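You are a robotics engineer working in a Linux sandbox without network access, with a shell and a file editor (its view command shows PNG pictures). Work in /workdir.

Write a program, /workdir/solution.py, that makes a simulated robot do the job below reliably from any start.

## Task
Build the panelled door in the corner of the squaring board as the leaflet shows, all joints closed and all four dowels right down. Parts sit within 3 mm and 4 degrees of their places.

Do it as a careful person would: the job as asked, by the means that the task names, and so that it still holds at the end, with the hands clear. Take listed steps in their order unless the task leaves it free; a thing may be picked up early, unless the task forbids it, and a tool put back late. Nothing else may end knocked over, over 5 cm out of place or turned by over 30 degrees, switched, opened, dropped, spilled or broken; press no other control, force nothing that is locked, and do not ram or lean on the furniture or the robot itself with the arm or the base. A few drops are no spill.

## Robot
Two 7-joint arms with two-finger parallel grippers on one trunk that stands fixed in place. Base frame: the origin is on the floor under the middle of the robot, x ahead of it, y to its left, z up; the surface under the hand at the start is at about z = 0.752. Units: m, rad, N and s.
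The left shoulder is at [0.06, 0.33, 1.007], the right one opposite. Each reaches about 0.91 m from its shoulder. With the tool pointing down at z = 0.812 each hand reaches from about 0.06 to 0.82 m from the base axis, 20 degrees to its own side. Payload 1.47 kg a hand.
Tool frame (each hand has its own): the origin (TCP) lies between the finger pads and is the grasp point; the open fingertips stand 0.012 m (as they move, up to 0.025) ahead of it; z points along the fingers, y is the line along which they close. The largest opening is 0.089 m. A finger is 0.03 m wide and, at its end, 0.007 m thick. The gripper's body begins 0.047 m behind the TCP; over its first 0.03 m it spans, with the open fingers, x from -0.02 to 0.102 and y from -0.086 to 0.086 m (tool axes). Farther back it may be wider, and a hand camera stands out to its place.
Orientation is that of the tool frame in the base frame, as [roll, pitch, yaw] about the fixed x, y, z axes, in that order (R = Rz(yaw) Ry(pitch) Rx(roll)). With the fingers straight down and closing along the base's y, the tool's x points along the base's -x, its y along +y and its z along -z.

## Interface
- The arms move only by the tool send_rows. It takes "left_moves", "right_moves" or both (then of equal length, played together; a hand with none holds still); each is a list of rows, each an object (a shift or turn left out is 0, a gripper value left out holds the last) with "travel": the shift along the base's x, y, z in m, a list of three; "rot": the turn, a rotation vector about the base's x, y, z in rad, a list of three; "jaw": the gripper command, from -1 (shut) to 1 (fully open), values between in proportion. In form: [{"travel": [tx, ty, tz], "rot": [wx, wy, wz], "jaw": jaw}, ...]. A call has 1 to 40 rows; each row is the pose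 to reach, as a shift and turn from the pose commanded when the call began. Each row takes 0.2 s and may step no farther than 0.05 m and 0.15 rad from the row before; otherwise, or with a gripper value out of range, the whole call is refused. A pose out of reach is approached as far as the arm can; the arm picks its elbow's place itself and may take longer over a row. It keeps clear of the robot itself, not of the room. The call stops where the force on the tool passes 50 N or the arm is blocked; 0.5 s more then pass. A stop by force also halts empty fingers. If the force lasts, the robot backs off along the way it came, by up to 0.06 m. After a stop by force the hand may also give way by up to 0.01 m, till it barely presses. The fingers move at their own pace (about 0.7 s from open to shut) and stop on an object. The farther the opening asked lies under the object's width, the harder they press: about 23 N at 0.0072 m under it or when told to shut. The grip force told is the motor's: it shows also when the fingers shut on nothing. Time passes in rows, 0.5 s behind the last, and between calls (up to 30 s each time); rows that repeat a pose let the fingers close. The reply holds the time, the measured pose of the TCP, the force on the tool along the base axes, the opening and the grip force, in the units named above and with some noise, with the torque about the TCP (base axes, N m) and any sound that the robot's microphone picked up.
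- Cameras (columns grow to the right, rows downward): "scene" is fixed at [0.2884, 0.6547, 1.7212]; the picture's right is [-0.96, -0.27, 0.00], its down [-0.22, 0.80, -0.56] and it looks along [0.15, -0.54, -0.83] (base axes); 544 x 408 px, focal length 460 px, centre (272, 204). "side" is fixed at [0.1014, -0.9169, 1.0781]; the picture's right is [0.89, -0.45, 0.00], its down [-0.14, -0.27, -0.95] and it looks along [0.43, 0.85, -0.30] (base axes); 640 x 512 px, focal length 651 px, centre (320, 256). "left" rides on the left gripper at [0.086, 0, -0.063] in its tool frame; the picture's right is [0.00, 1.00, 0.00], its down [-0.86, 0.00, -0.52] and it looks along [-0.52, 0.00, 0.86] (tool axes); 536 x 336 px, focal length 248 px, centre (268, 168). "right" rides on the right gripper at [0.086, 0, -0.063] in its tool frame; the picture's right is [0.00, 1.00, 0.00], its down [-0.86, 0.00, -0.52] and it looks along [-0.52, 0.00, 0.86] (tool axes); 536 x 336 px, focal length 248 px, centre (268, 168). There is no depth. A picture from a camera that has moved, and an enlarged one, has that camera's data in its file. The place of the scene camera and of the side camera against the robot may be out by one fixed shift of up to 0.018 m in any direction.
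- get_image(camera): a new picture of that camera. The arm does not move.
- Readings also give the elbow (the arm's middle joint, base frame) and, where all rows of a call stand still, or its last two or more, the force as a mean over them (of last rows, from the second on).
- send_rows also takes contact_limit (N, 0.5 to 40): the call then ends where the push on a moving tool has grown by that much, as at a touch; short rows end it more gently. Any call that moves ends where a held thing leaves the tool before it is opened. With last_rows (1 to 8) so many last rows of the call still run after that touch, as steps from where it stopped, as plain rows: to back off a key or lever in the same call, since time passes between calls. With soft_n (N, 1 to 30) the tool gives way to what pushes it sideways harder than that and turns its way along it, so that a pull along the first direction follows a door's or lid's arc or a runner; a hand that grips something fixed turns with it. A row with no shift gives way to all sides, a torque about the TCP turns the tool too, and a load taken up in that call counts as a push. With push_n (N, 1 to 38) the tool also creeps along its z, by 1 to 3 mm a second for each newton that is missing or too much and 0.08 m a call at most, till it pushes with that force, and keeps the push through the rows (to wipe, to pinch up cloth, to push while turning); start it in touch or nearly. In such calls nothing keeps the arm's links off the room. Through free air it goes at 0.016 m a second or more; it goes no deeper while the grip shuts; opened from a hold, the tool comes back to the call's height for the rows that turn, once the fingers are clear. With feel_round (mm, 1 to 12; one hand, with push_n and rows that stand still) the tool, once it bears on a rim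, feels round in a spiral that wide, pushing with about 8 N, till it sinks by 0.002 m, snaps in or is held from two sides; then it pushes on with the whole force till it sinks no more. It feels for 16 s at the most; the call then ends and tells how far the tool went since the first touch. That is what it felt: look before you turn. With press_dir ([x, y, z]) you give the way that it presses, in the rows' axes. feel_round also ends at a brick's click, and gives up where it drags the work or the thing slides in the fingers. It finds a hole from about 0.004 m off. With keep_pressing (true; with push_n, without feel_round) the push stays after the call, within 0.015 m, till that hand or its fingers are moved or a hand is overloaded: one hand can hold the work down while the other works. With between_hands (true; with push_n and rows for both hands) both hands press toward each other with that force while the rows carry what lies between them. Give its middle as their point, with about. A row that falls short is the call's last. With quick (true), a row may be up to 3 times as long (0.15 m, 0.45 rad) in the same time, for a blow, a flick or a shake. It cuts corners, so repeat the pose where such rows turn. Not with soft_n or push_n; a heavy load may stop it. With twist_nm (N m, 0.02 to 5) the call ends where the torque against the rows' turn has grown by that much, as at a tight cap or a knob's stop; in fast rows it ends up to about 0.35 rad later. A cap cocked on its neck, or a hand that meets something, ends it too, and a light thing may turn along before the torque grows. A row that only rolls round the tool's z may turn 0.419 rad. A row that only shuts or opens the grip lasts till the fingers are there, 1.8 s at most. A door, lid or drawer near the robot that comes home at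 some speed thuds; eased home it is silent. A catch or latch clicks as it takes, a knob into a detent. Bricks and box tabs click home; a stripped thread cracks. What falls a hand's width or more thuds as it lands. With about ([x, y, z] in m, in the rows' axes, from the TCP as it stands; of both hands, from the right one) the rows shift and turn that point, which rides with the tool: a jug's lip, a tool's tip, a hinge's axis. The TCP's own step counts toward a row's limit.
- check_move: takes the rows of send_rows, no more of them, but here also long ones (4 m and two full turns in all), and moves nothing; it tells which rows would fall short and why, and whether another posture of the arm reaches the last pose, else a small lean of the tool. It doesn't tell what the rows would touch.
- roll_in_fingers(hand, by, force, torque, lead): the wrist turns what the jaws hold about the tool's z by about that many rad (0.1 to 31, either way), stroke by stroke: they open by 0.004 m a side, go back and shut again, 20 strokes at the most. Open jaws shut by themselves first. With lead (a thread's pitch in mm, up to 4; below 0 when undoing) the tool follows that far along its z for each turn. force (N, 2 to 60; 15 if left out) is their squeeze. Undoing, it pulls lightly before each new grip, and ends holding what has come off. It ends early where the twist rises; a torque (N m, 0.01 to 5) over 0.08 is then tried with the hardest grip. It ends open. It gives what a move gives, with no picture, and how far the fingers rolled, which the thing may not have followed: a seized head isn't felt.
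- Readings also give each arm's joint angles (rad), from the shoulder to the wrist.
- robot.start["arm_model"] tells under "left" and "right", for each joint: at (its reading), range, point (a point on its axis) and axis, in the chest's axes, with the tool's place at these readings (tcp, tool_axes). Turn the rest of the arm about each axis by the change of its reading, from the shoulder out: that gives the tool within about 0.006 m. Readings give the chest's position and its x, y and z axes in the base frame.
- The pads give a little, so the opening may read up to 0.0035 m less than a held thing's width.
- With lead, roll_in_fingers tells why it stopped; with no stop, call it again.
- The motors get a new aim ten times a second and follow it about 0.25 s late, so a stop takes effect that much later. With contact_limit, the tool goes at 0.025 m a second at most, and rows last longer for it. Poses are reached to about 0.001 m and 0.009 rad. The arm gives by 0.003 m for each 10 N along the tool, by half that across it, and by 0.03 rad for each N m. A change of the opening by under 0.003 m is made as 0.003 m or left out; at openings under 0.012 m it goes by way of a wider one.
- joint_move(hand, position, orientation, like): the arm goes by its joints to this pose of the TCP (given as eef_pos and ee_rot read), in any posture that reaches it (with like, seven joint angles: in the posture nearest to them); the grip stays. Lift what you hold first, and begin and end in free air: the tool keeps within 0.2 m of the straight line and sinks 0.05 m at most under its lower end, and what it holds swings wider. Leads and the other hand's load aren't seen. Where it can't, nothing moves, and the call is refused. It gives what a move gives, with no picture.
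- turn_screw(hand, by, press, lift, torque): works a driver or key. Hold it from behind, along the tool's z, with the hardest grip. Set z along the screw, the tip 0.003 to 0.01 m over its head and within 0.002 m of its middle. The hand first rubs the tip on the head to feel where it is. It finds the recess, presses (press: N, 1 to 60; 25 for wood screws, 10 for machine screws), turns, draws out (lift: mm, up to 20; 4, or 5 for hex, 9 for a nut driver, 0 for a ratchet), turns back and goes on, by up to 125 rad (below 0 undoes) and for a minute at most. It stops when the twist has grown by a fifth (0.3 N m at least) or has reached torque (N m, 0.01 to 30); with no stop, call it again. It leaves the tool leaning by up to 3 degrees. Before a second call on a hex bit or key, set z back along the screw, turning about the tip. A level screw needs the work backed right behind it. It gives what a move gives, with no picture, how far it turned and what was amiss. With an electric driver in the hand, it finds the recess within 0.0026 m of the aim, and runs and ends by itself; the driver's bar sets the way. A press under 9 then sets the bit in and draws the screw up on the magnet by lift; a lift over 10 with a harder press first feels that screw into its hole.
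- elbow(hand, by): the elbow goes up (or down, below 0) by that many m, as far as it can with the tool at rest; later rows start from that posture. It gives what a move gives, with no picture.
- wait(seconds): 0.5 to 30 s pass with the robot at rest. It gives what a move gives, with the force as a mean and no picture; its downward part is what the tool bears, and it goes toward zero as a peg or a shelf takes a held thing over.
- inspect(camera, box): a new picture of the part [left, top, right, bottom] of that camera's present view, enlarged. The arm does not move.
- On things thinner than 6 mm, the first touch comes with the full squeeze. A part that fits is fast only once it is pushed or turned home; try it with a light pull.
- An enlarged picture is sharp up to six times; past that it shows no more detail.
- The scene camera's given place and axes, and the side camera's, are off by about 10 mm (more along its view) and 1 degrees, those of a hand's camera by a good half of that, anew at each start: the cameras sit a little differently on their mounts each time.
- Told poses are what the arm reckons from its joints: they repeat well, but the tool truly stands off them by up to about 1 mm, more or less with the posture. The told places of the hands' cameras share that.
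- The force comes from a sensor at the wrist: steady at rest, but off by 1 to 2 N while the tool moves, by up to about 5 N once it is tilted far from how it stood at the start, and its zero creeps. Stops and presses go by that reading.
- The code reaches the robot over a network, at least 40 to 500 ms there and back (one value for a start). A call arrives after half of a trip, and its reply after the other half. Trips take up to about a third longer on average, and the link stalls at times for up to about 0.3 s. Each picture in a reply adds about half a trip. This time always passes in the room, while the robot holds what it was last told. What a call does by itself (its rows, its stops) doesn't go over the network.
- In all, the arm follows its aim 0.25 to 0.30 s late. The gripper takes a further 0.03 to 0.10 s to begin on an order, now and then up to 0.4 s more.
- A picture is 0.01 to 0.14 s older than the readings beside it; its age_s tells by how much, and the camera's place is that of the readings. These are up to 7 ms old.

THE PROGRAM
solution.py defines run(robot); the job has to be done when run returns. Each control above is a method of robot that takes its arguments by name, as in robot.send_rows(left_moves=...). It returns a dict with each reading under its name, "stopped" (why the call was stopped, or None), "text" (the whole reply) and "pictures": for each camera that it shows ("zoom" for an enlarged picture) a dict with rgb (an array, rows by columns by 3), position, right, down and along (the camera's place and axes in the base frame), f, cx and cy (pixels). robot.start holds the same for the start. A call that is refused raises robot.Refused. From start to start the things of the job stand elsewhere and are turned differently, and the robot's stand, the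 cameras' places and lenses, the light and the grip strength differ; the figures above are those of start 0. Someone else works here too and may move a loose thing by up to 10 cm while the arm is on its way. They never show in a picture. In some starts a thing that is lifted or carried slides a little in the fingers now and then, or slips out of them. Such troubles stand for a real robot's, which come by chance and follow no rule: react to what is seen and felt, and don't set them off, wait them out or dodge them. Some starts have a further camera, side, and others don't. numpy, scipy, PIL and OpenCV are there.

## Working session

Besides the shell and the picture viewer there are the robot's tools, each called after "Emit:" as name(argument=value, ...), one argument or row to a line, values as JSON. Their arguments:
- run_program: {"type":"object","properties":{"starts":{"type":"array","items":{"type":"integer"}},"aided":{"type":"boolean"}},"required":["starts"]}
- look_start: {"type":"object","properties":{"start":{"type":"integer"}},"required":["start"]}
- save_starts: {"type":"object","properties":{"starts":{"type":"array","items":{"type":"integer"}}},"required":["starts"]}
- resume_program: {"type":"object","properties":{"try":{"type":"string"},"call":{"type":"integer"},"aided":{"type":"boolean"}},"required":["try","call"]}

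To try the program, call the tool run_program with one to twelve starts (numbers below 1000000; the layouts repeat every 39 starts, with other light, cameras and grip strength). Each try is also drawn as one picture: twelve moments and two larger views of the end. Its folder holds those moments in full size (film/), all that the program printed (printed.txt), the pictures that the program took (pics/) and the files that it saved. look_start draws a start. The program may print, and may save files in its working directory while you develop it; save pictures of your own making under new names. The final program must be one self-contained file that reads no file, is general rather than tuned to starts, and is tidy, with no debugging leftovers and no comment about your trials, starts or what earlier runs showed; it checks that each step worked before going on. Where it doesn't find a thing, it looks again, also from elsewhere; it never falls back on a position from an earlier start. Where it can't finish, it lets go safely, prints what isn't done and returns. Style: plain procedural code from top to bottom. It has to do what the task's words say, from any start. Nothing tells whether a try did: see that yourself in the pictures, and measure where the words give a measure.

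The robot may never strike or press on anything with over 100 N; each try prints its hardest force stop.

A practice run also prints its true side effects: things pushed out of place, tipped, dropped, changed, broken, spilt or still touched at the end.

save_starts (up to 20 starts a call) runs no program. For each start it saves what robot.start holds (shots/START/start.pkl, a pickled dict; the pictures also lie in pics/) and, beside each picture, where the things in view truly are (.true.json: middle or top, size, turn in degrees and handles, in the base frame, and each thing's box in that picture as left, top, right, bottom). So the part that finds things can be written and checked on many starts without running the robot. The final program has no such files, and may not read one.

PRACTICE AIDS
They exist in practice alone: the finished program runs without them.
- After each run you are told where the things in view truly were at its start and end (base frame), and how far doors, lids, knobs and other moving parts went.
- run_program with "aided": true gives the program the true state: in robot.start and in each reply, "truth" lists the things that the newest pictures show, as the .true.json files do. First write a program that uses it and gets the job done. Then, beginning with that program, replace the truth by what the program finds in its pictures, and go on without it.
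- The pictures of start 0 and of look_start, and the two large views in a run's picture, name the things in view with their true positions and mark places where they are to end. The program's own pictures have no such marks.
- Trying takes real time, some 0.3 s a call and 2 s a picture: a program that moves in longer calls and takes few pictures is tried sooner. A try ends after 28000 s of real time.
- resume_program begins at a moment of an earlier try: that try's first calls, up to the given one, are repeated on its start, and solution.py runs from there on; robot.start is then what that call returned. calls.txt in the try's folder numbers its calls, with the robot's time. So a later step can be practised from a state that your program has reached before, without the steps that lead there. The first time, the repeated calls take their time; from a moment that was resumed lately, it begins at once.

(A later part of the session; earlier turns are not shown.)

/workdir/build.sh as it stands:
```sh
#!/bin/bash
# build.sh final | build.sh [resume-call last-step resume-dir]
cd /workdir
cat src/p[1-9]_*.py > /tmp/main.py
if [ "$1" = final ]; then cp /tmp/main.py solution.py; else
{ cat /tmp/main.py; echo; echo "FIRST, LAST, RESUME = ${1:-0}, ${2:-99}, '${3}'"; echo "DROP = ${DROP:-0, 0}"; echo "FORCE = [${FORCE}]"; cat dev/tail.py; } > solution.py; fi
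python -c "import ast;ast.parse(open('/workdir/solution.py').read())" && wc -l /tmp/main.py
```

View /tmp/pair_a.png

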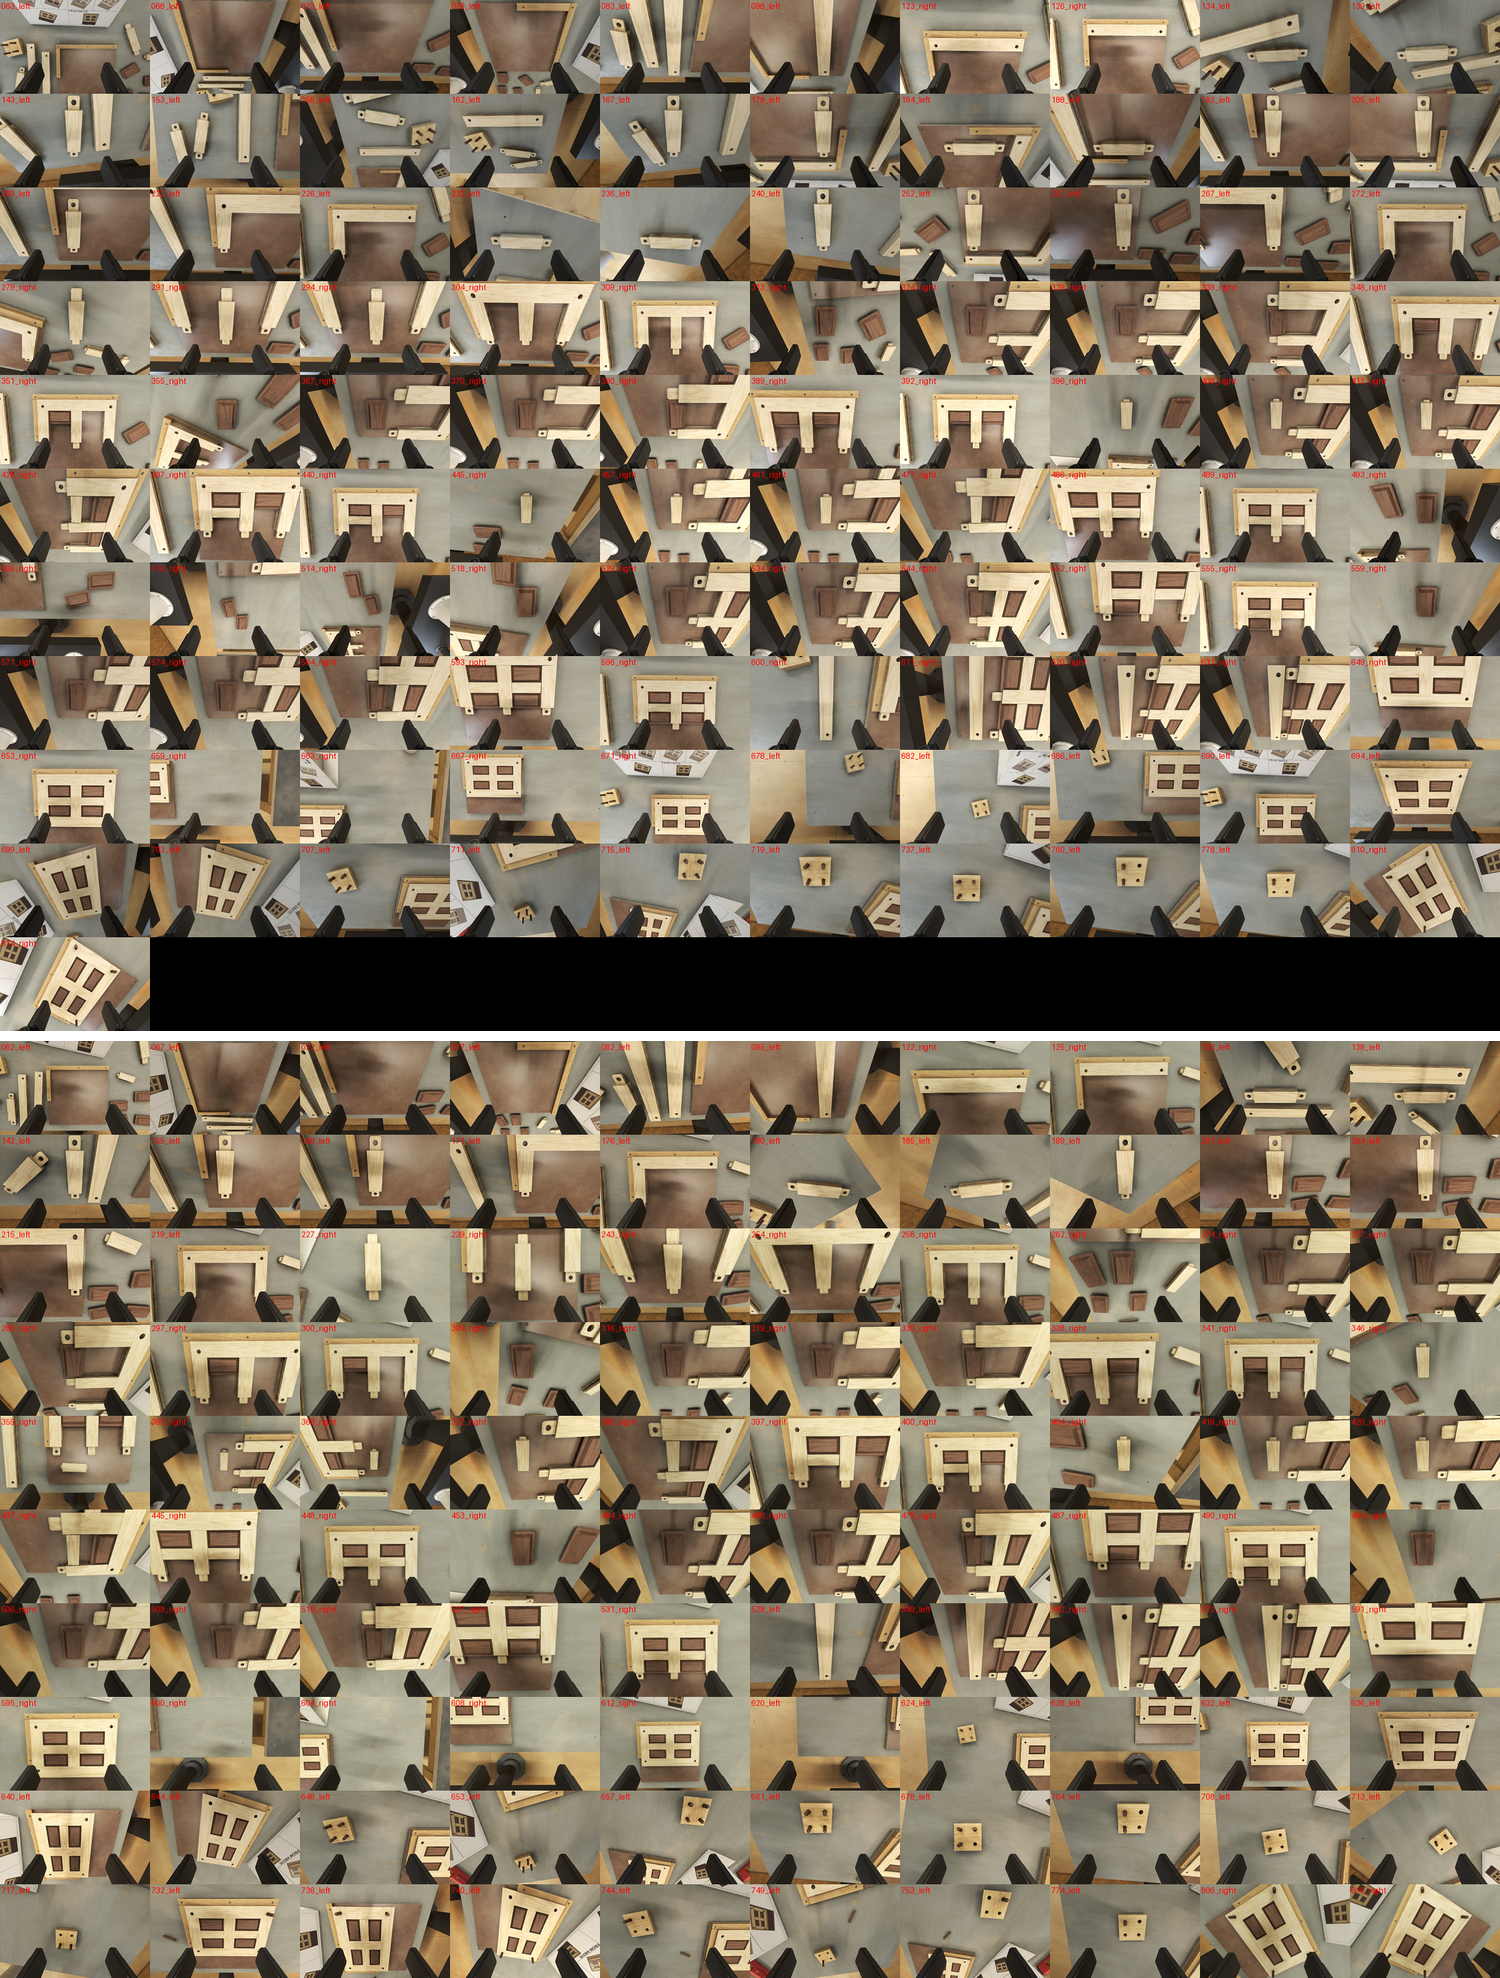

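View /tmp/pair_b.png

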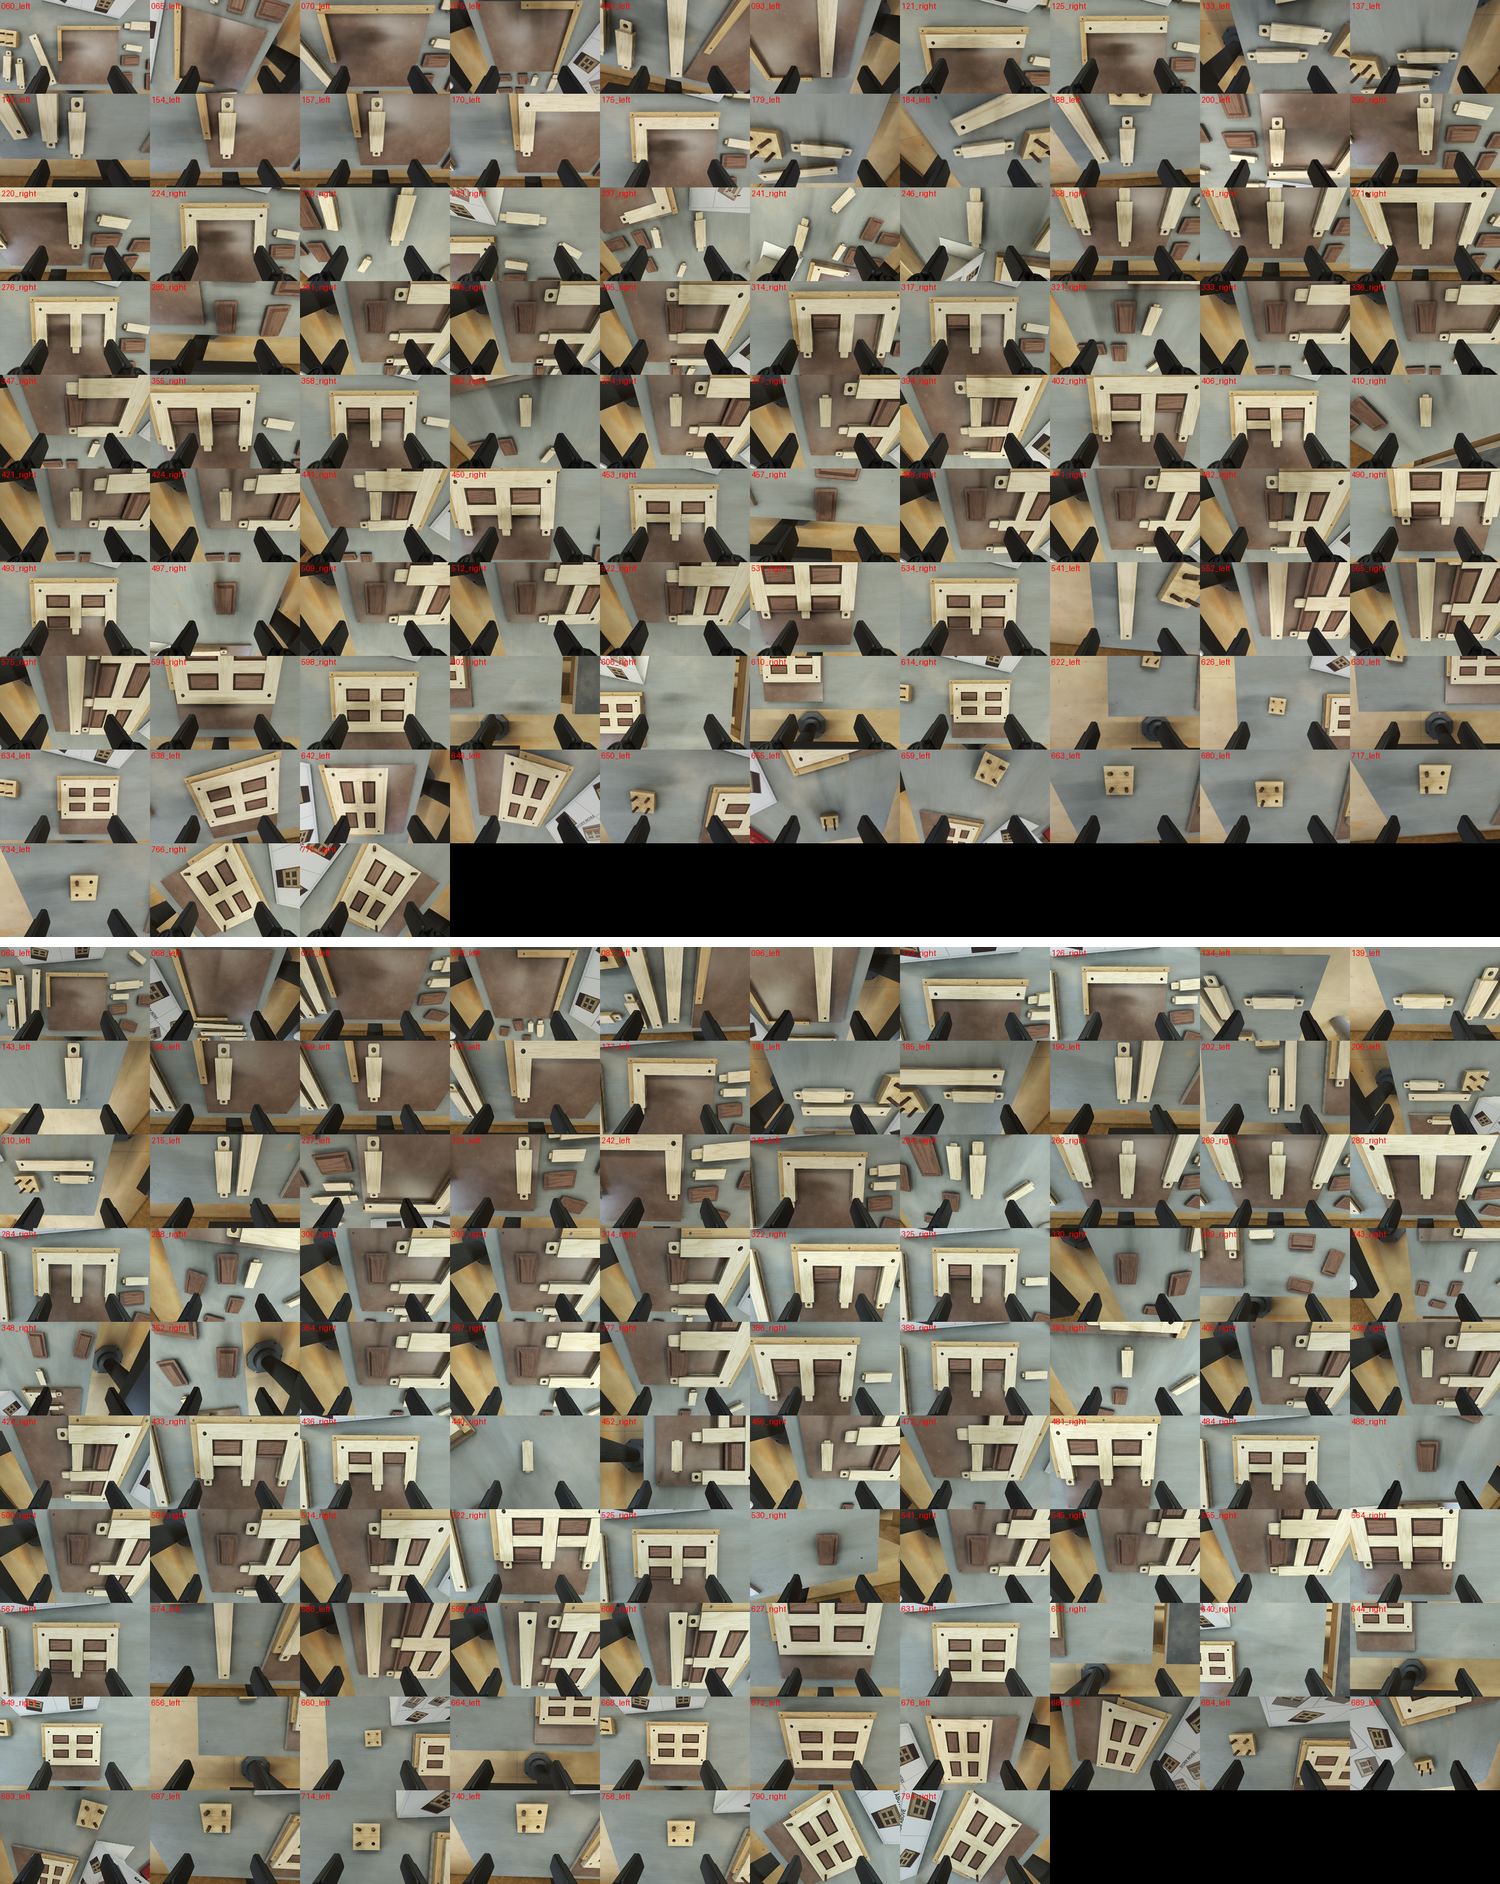

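View /tmp/pair_c.png

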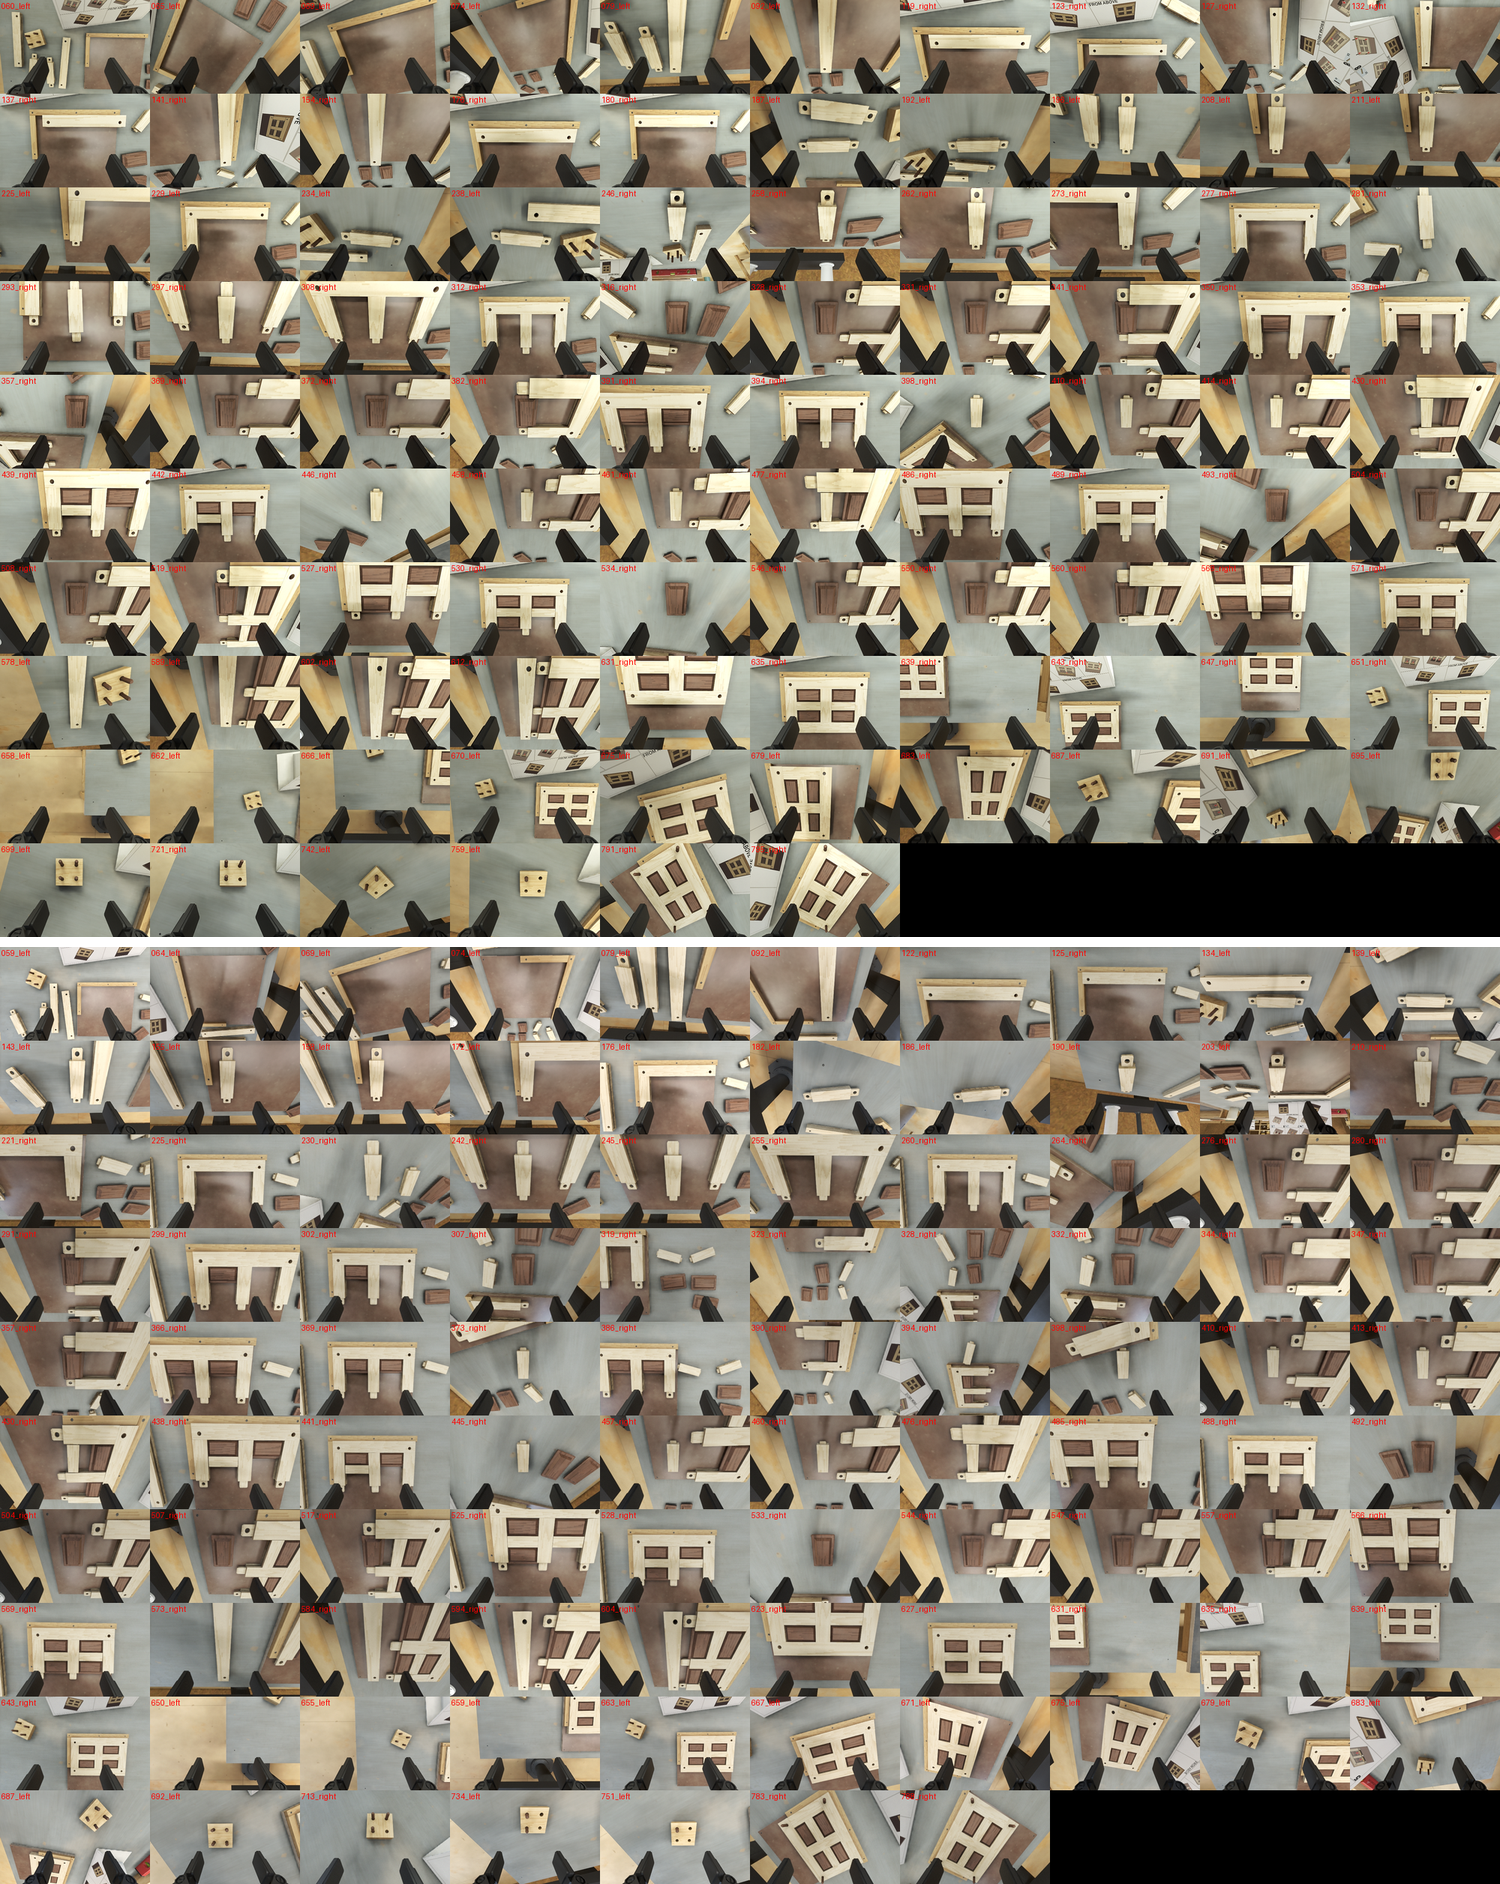

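View /tmp/pair_d.png

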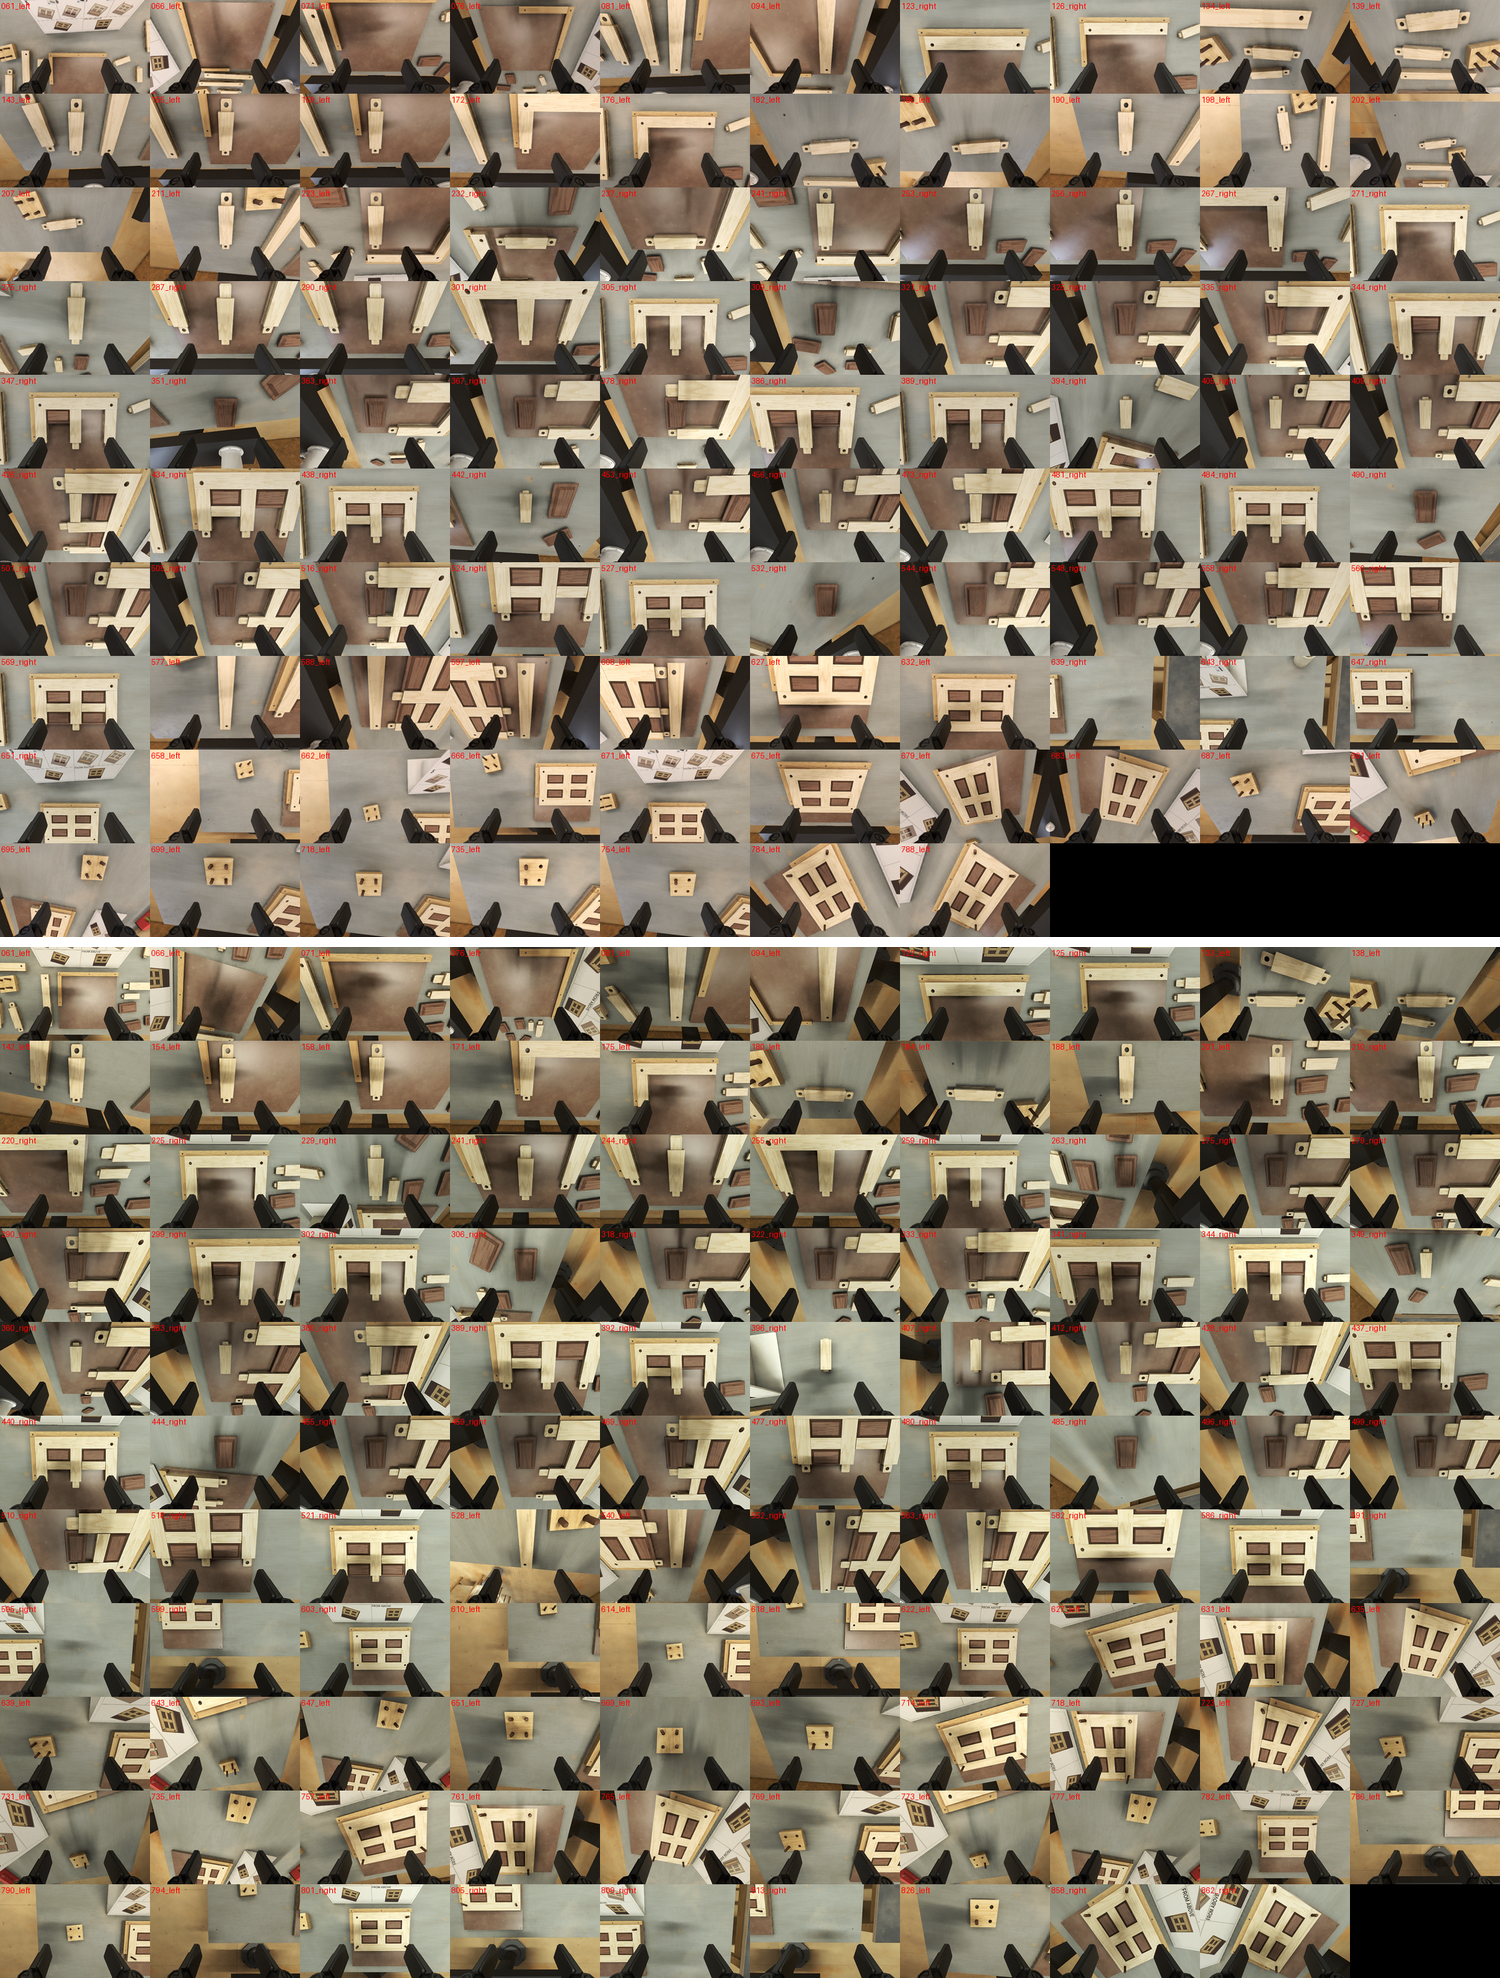

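```bash
cd /workdir && python - <<'E'
from PIL import Image, ImageDraw
import glob
d='runs/039_start3921/pics/'
ns=(693,714,718,722,727,735,757,761,765,769,777,826)
im=Image.new('RGB',(536*3,336*4))
for i,n in enumerate(ns):
    t=Image.open(glob.glob(d+f'{n}_*.png')[0]).convert('RGB'); ImageDraw.Draw(t).text((4,4),str(n),fill=(255,0,0)); im.paste(t,(536*(i%3),336*(i//3)))
im.save('/tmp/s3921.png')
E
awk '$1>=638 && $1<=710 {printf "%s:%s(%s) ", $1, substr($4,1,1), $2}' runs/039_start3921/calls.txt; grep -n "def locate_dowel" -B62 -A50 src/p4_finding.py | cut -d- -f2- | sed -n 1,125p
```

```text
638:s(978.2) 639:w(979.3) 640:g(979.4) 641:w(980.7) 642:s(982.3) 643:s(984.4) 644:s(985.4) 645:s(987.1) 646:s(991.3) 647:w(992.5) 648:s(994.2) 649:s(995.3) 650:s(996.7) 651:s(997.8) 652:s(999.5) 653:s(1000.6) 654:s(1001.6) 655:s(1002.8) 656:s(1005.0) 657:s(1006.1) 658:j(1008.0) 659:s(1009.7) 660:w(1010.8) 661:g(1010.9) 662:j(1013.3) 663:s(1014.3) 664:w(1015.4) 665:g(1015.6) 666:j(1020.4) 667:s(1021.4) 668:w(1022.5) 669:g(1022.6) 670:j(1026.1) 671:s(1027.2) 672:w(1028.3) 673:g(1028.5) 674:j(1031.4) 675:s(1032.5) 676:w(1033.6) 677:g(1033.7) 678:j(1038.5) 679:s(1039.6) 680:w(1040.7) 681:g(1040.8) 682:j(1045.9) 683:s(1047.0) 684:j(1050.0) 685:s(1052.1) 686:s(1054.3) 687:s(1056.2) 688:s(1057.5) 689:s(1058.8) 690:j(1061.8) 691:s(1062.8) 692:s(1065.1) 693:s(1066.8) 694:s(1068.0) 695:j(1070.6) 696:j(1073.0) 697:s(1074.3) 698:j(1076.2) 699:j(1078.9) 700:s(1080.8) 701:w(1081.9) 702:g(1082.0) 703:j(1084.3) 704:s(1085.4) 705:w(1086.5) 706:g(1086.7) 707:j(1091.5) 708:s(1092.6) 709:w(1093.7) 710:g(1093.8)              for one in detect(pictures, thing["kind"] + " on edge", z, region, others(thing))]
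    for one in found:
        one["pose"] = one["pose"] @ frame(0, 0.01, ON_EDGE[thing["kind"]][1] / 2, roll=PI / 2)
    return max(found, key=lambda one: one["merit"], default=None)


def find_again(hand, thing):
    """Look for a part round its last place, from several sides. Gives the pictures."""
    x, y, z = grounded(thing["pose"])[:3, 3]
    for span, height in ((0.14, 0.28), (0.25, 0.38)):
        pictures = [look_at(hand, (x, y, z), (*offset, height)) for offset in ((0.04, 0), (0, 0.15), (0, -0.15))]
        found = [thing] if confirm(pictures, thing) else []
        if not found or trust(thing) < 0.8:
            region = (x - span, x + span, y - span, y + span)
            found += filter(None, (detect_askew(pictures, thing, region), detect_on_edge(pictures, thing, region)))
        if found:
            best = max(found, key=evidence)
            if best is not thing:
                thing.update(pose=best["pose"], groove=False)
            return pictures
    raise Unfinished(f"the {thing['kind']} is lost")


def has_moved(hand, thing):
    """Look for a part again. True where it no longer lies as it did."""
    before = thing["pose"]
    find_again(hand, thing)
    return distance(before, thing["pose"]) > 0.004 or abs(heading(relative(before, thing["pose"]))) > 0.1


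def sockets():
    """The poses of dowels that stand in the door's holes or in the holder's."""
    return [on_board(u, v) for u, v in HOLES] + [all_of("holder")[0]["pose"] @ spot for spot in DOWEL_SPOTS]


def in_holder(pose):
    return any(distance(pose, socket) < 0.002 for socket in sockets()[4:])


def free_sockets(dowel):
    taken = [one["pose"] for one in all_of("dowel") if one is not dowel]
    return [pose for pose in sockets() if all(distance(pose, other) > 0.01 for other in taken)]


def note_table():
    """Take pictures of the door, the way to the holder and the whole table, to tell later where a dowel has fallen."""
    door, holder = on_board(0.101, 0.145), all_of("holder")[0]["pose"]
    hand = nearer_hand(holder)
    wide = sweep_table(*SIDES.keys() - {hand}) + sweep_table(hand)
    near = [look_at(hand, door[:3, 3] + share * (holder - door)[:3, 3], (*offset, 0.26))
            for share in (0, 0.7) for offset in ((0.14, 0), (-0.04, -0.16), (-0.04, 0.16))]
    state["earlier"] = near, wide[::-1]


def look_again(earlier):
    use(earlier["hand"])
    travel(earlier["hand"], earlier["hand pose"], FULL_OPENING)
    picture = look(earlier["hand"])
    compare(earlier, picture)
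    return picture


206:def locate_dowel(pictures, dowel):
    """How sure it is that the pictures show a dowel, and its pose: in a hole, standing, lying or leaning."""
    boxes = boxes_of(others(dowel))
    for pose in free_sockets(dowel):
        stem = carried(pose, [(0, 0, z) for z in np.linspace(0.026, 0.046, 6)])
        if in_holder(pose) and votes(pictures, "change", stem, boxes).mean() < 0.15:
            return 1.0, pose
    levels = TABLE_TOP + np.array([0.005, 0.017, 0.029, 0.04, 0.055])
    points = np.stack(np.meshgrid(*(np.arange(*TABLE[k:k + 2], 0.004) for k in (0, 2)), levels), axis=3)
    field = np.zeros(points.shape[:3])
    likely = np.any([sample(one["dowel"] * one["clear"], project(one, points)) > 0.5 for one in pictures], axis=0)
    field[likely] = votes(pictures, "dowel", points[likely], boxes).clip(0)
    field = gaussian_filter(field.max(axis=2) ** 2, 2.5)
    peaks = np.argwhere((field == cv2.dilate(field, np.ones((13, 13)))) & (field > 0.25 * field.max()))
    peaks = sorted(peaks, key=lambda peak: -field[tuple(peak)])[:3]
    rods = [best_rod(pictures, *points[i, j, 0, :2], boxes) for i, j in peaks]
    if not rods:
        return 0.0, None
    score, middle, axis = max(rods, key=lambda rod: rod[0])
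    if axis[2] > 0.99:
        near = [pose for pose in sockets() if np.linalg.norm(pose[:2, 3] - middle[:2]) < 0.004]
        return score, near[0] if near else frame(*middle[:2], surface(*middle[:2]))
    if axis[2] < 0.01:
        middle[2] = surface(*middle[:2]) + 0.005
    return score, frame(*middle - 0.025 * axis, np.arctan2(axis[1], axis[0]), -np.arccos(axis[2]))


def groove_depth(picture, rail, side):
    """How much darker one flank of a rail is at half height than above and below; nan where it is not seen well."""
    x, z = np.meshgrid(np.linspace(-0.05, 0.05, 21), np.linspace(0.001, 0.019, 19))
    points = carried(rail["pose"], np.dstack([x, np.full_like(x, side * 0.02), z]))
    pixels = project(picture, points)
    shown = in_view(picture, points[4] + side * 0.001 * rail["pose"][:3, 1], near_boxes(rail, others()))
    if shown.sum() < 8 or np.linalg.norm(pixels[0, 10] - pixels[-1, 10]) < 7:
        return np.nan
    profile = np.log(sample(picture["rgb"], pixels)[:, shown, 0].mean(axis=1) + 10)
    return max(min(profile[:i].max(), profile[i:].max()) - profile[i] for i in range(6, 13))


def find_groove(hand, rail):
    """Look at the flanks of an end rail and turn its frame so that the groove lies toward -y."""
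    depths = {}
    for side, away in ((1, 0.13), (-1, 0.13), (1, 0.09), (-1, 0.09)):
        middle = carried(rail["pose"], (0, 0, 0.01))
        picture = look_at(hand, middle, grounded(rail["pose"])[:3, :3] @ (0, side * away, 0.17))
        if not confirm([picture], rail) and has_moved(hand, rail):
            return
        depth = groove_depth(picture, rail, side)
        if np.isfinite(depth):
            depths[side] = depth
        if len(depths) == 2:Traceback (most recent call last):
  File "<stdin>", line 7, in <module>
IndexError: list index out of range
```

View /tmp/s3921.png

```text
The path /tmp/s3921.png does not exist. Please provide a valid path.
```

```bash
cd /workdir && python - <<'E'
from PIL import Image, ImageDraw
import glob
d='runs/039_start3921/pics/'
ps=sorted(glob.glob(d+'*.png'),key=lambda p:int(p.split('/')[-1].split('_')[0]))
ps=[p for p in ps if int(p.split('/')[-1].split('_')[0])>=710]
ps=ps[:4]+ps[5:9]+ps[-3:-2]
im=Image.new('RGB',(536*3,336*3))
for i,p in enumerate(ps):
    t=Image.open(p).convert('RGB'); ImageDraw.Draw(t).text((4,4),p.split('/')[-1],fill=(255,0,0)); im.paste(t,(536*(i%3),336*(i//3)))
im.save('/tmp/s3921.png')
E
```

```text
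(no output)
```

View /tmp/s3921.png

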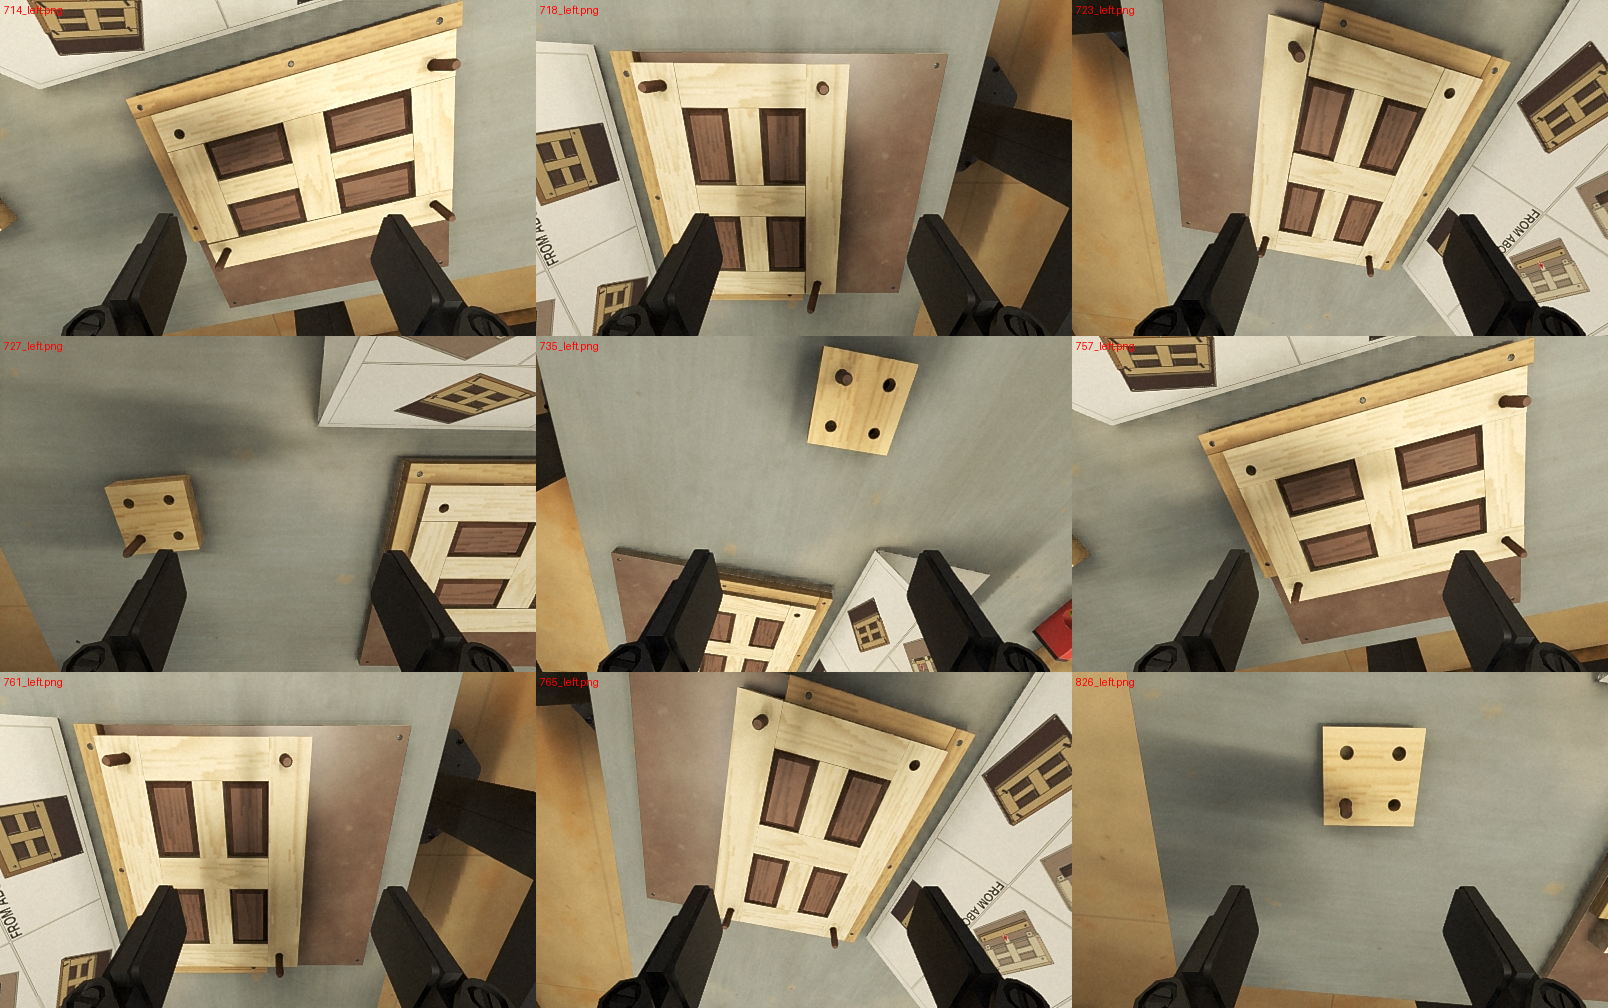

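```bash
cd /workdir && grep -n "^def compare" -A75 src/p2_vision.py | cut -d- -f2-; ./build.sh 0 0
```

```text
209:def compare(earlier, picture):
    """Note how much each pixel has changed since an earlier picture from the same place, and what it says for a
    new dowel there: 1 where it has changed and has the colour of walnut, -1 where neither is so."""
    marks = carried(picture["hand pose"], [(x, y, -0.2) for x in (-0.1, 0.05) for y in (-0.1, 0.1)])
    warp = cv2.getPerspectiveTransform(*(np.float32(project(one, marks)) for one in (earlier, picture)))
    then, now = (np.log(cv2.GaussianBlur(one["rgb"][..., :2], (0, 0), 0.7) + 15) for one in (earlier, picture))
    then = cv2.warpPerspective(then, warp, now.shape[1::-1], borderMode=cv2.BORDER_REPLICATE)
    then += np.median(now - then, axis=(0, 1))
    change = np.maximum(now - cv2.dilate(then, None), cv2.erode(then, None) - now).max(axis=2)
    change = cv2.morphologyEx(cv2.GaussianBlur(change, (0, 0), 0.7), cv2.MORPH_CLOSE, np.ones((7, 7)))
    red = now[..., 0] - now[..., 1]
    picture["change"] = np.clip(change / 0.2, 0, 1)
    picture["dowel"] = picture["change"] + np.clip((red - np.percentile(red, 15) - 0.1) / 0.1, 0, 1) - 1


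def votes(pictures, layer, points, boxes):
    """The mean of a layer of the pictures at points, over those that show them past the boxes; less where few do."""
    total, count = np.zeros(len(points)), np.ones(len(points))
    for picture in pictures:
        shown = in_view(picture, points, [])
        shown[shown.copy()] = in_view(picture, points[shown], boxes)
        total += shown * sample(picture[layer], project(picture, points))
        count += shown
    return total / count


def best_rod(pictures, x, y, boxes):
    """The score, middle and axis of the dowel that best fits the pictures near a place."""
    steps = np.moveaxis(np.indices((45, 45, 42)), 0, 3).reshape(-1, 3)
    origin = np.array([x - 22 * CELL, y - 22 * CELL, TABLE_TOP + 0.001])
    boxes = [item for item in boxes if clearance([item], [box(x, x, y, y, 0, 2)]) < 0.12]
    field = gaussian_filter(votes(pictures, "dowel", origin + CELL * steps, boxes).reshape(45, 45, 42), 1.2)
    middles, best = steps[np.argsort(-field.ravel())[:1500]], (-1, None, None)
    for slope, yaw in [(PI / 2, 0), *itertools.product(np.arange(0, 1.2, 0.13), np.arange(120) * PI / 60)]:
        axis = frame(yaw=yaw, pitch=slope)[:3, 0]
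        along = middles.T[:, :, None] + np.outer(axis, np.linspace(-0.023, 0.023, 12) / CELL)[:, None]
        scores = map_coordinates(field, along, order=1).mean(axis=1) - 0.04 * (0 < slope < 1.5) - 0.001 * middles[:, 2]
        if scores.max() > best[0]:
            best = scores.max(), origin + CELL * middles[scores.argmax()], axis
    return best
1615 /tmp/main.py
```

Emit:
run_program(
  starts=[3921],
  aided=true,
)

```text
start 3921: the program ran to its end; ended at 121 s after 65 calls; force stops 0; side effects: none; picture: runs/040_start3921/film.png
truly, at the start (base frame, m): door stile middle [0.61, 0.18, 0.75], turned 3.0 degrees; end rail middle [0.513, 0.359, 0.75], turned -75.0 degrees; short muntin middle [0.64, -0.287, 0.75], turned -89.0 degrees; raised panel middle [0.573, -0.277, 0.75], turned -83.0 degrees; raised panel middle [0.464, -0.314, 0.75], turned -78.0 degrees; door stile middle [0.792, 0.431, 0.75], turned 90.0 degrees; end rail middle [0.537, 0.461, 0.75], turned 88.0 degrees; short muntin middle [0.895, -0.353, 0.75], turned -8.0 degrees; raised panel middle [0.605, -0.46, 0.75], turned 62.0 degrees; raised panel middle [0.499, -0.433, 0.75], turned 96.0 degrees; lock rail middle [0.696, -0.331, 0.75], turned 0.0 degrees; walnut dowel middle [0.678, 0.404, 0.771], turned -83.0 degrees; walnut dowel middle [0.722, 0.409, 0.771], turned -83.0 degrees; walnut dowel middle [0.683, 0.36, 0.771], turned -83.0 degrees; walnut dowel middle [0.727, 0.365, 0.771], turned -83.0 degrees
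truly, at the end (base frame, m): door stile middle [0.61, 0.18, 0.75], turned 3.0 degrees; end rail middle [0.513, 0.359, 0.75], turned -75.0 degrees; short muntin middle [0.64, -0.287, 0.75], turned -89.0 degrees; raised panel middle [0.573, -0.277, 0.75], turned -83.0 degrees; raised panel middle [0.464, -0.314, 0.75], turned -78.0 degrees; door stile middle [0.792, 0.431, 0.75], turned 90.0 degrees; end rail middle [0.537, 0.461, 0.75], turned 88.0 degrees; short muntin middle [0.895, -0.353, 0.75], turned -8.0 degrees; raised panel middle [0.605, -0.46, 0.75], turned 62.0 degrees; raised panel middle [0.499, -0.433, 0.75], turned 96.0 degrees; lock rail middle [0.696, -0.331, 0.75], turned 0.0 degrees; walnut dowel middle [0.678, 0.404, 0.771], turned -83.0 degrees; walnut dowel middle [0.722, 0.409, 0.771], turned -83.0 degrees; walnut dowel middle [0.683, 0.36, 0.771], turned -83.0 degrees; walnut dowel middle [0.727, 0.365, 0.771], turned -83.0 degrees
Stopped: last step. Not done: the first stile, the left rail, the right rail, the lock rail, the far left panel, the far right panel, the left muntin, the right muntin, the near left panel, the near right panel, the second stile, the near right dowel, the far right dowel, the near left dowel, the far left dowel.
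```

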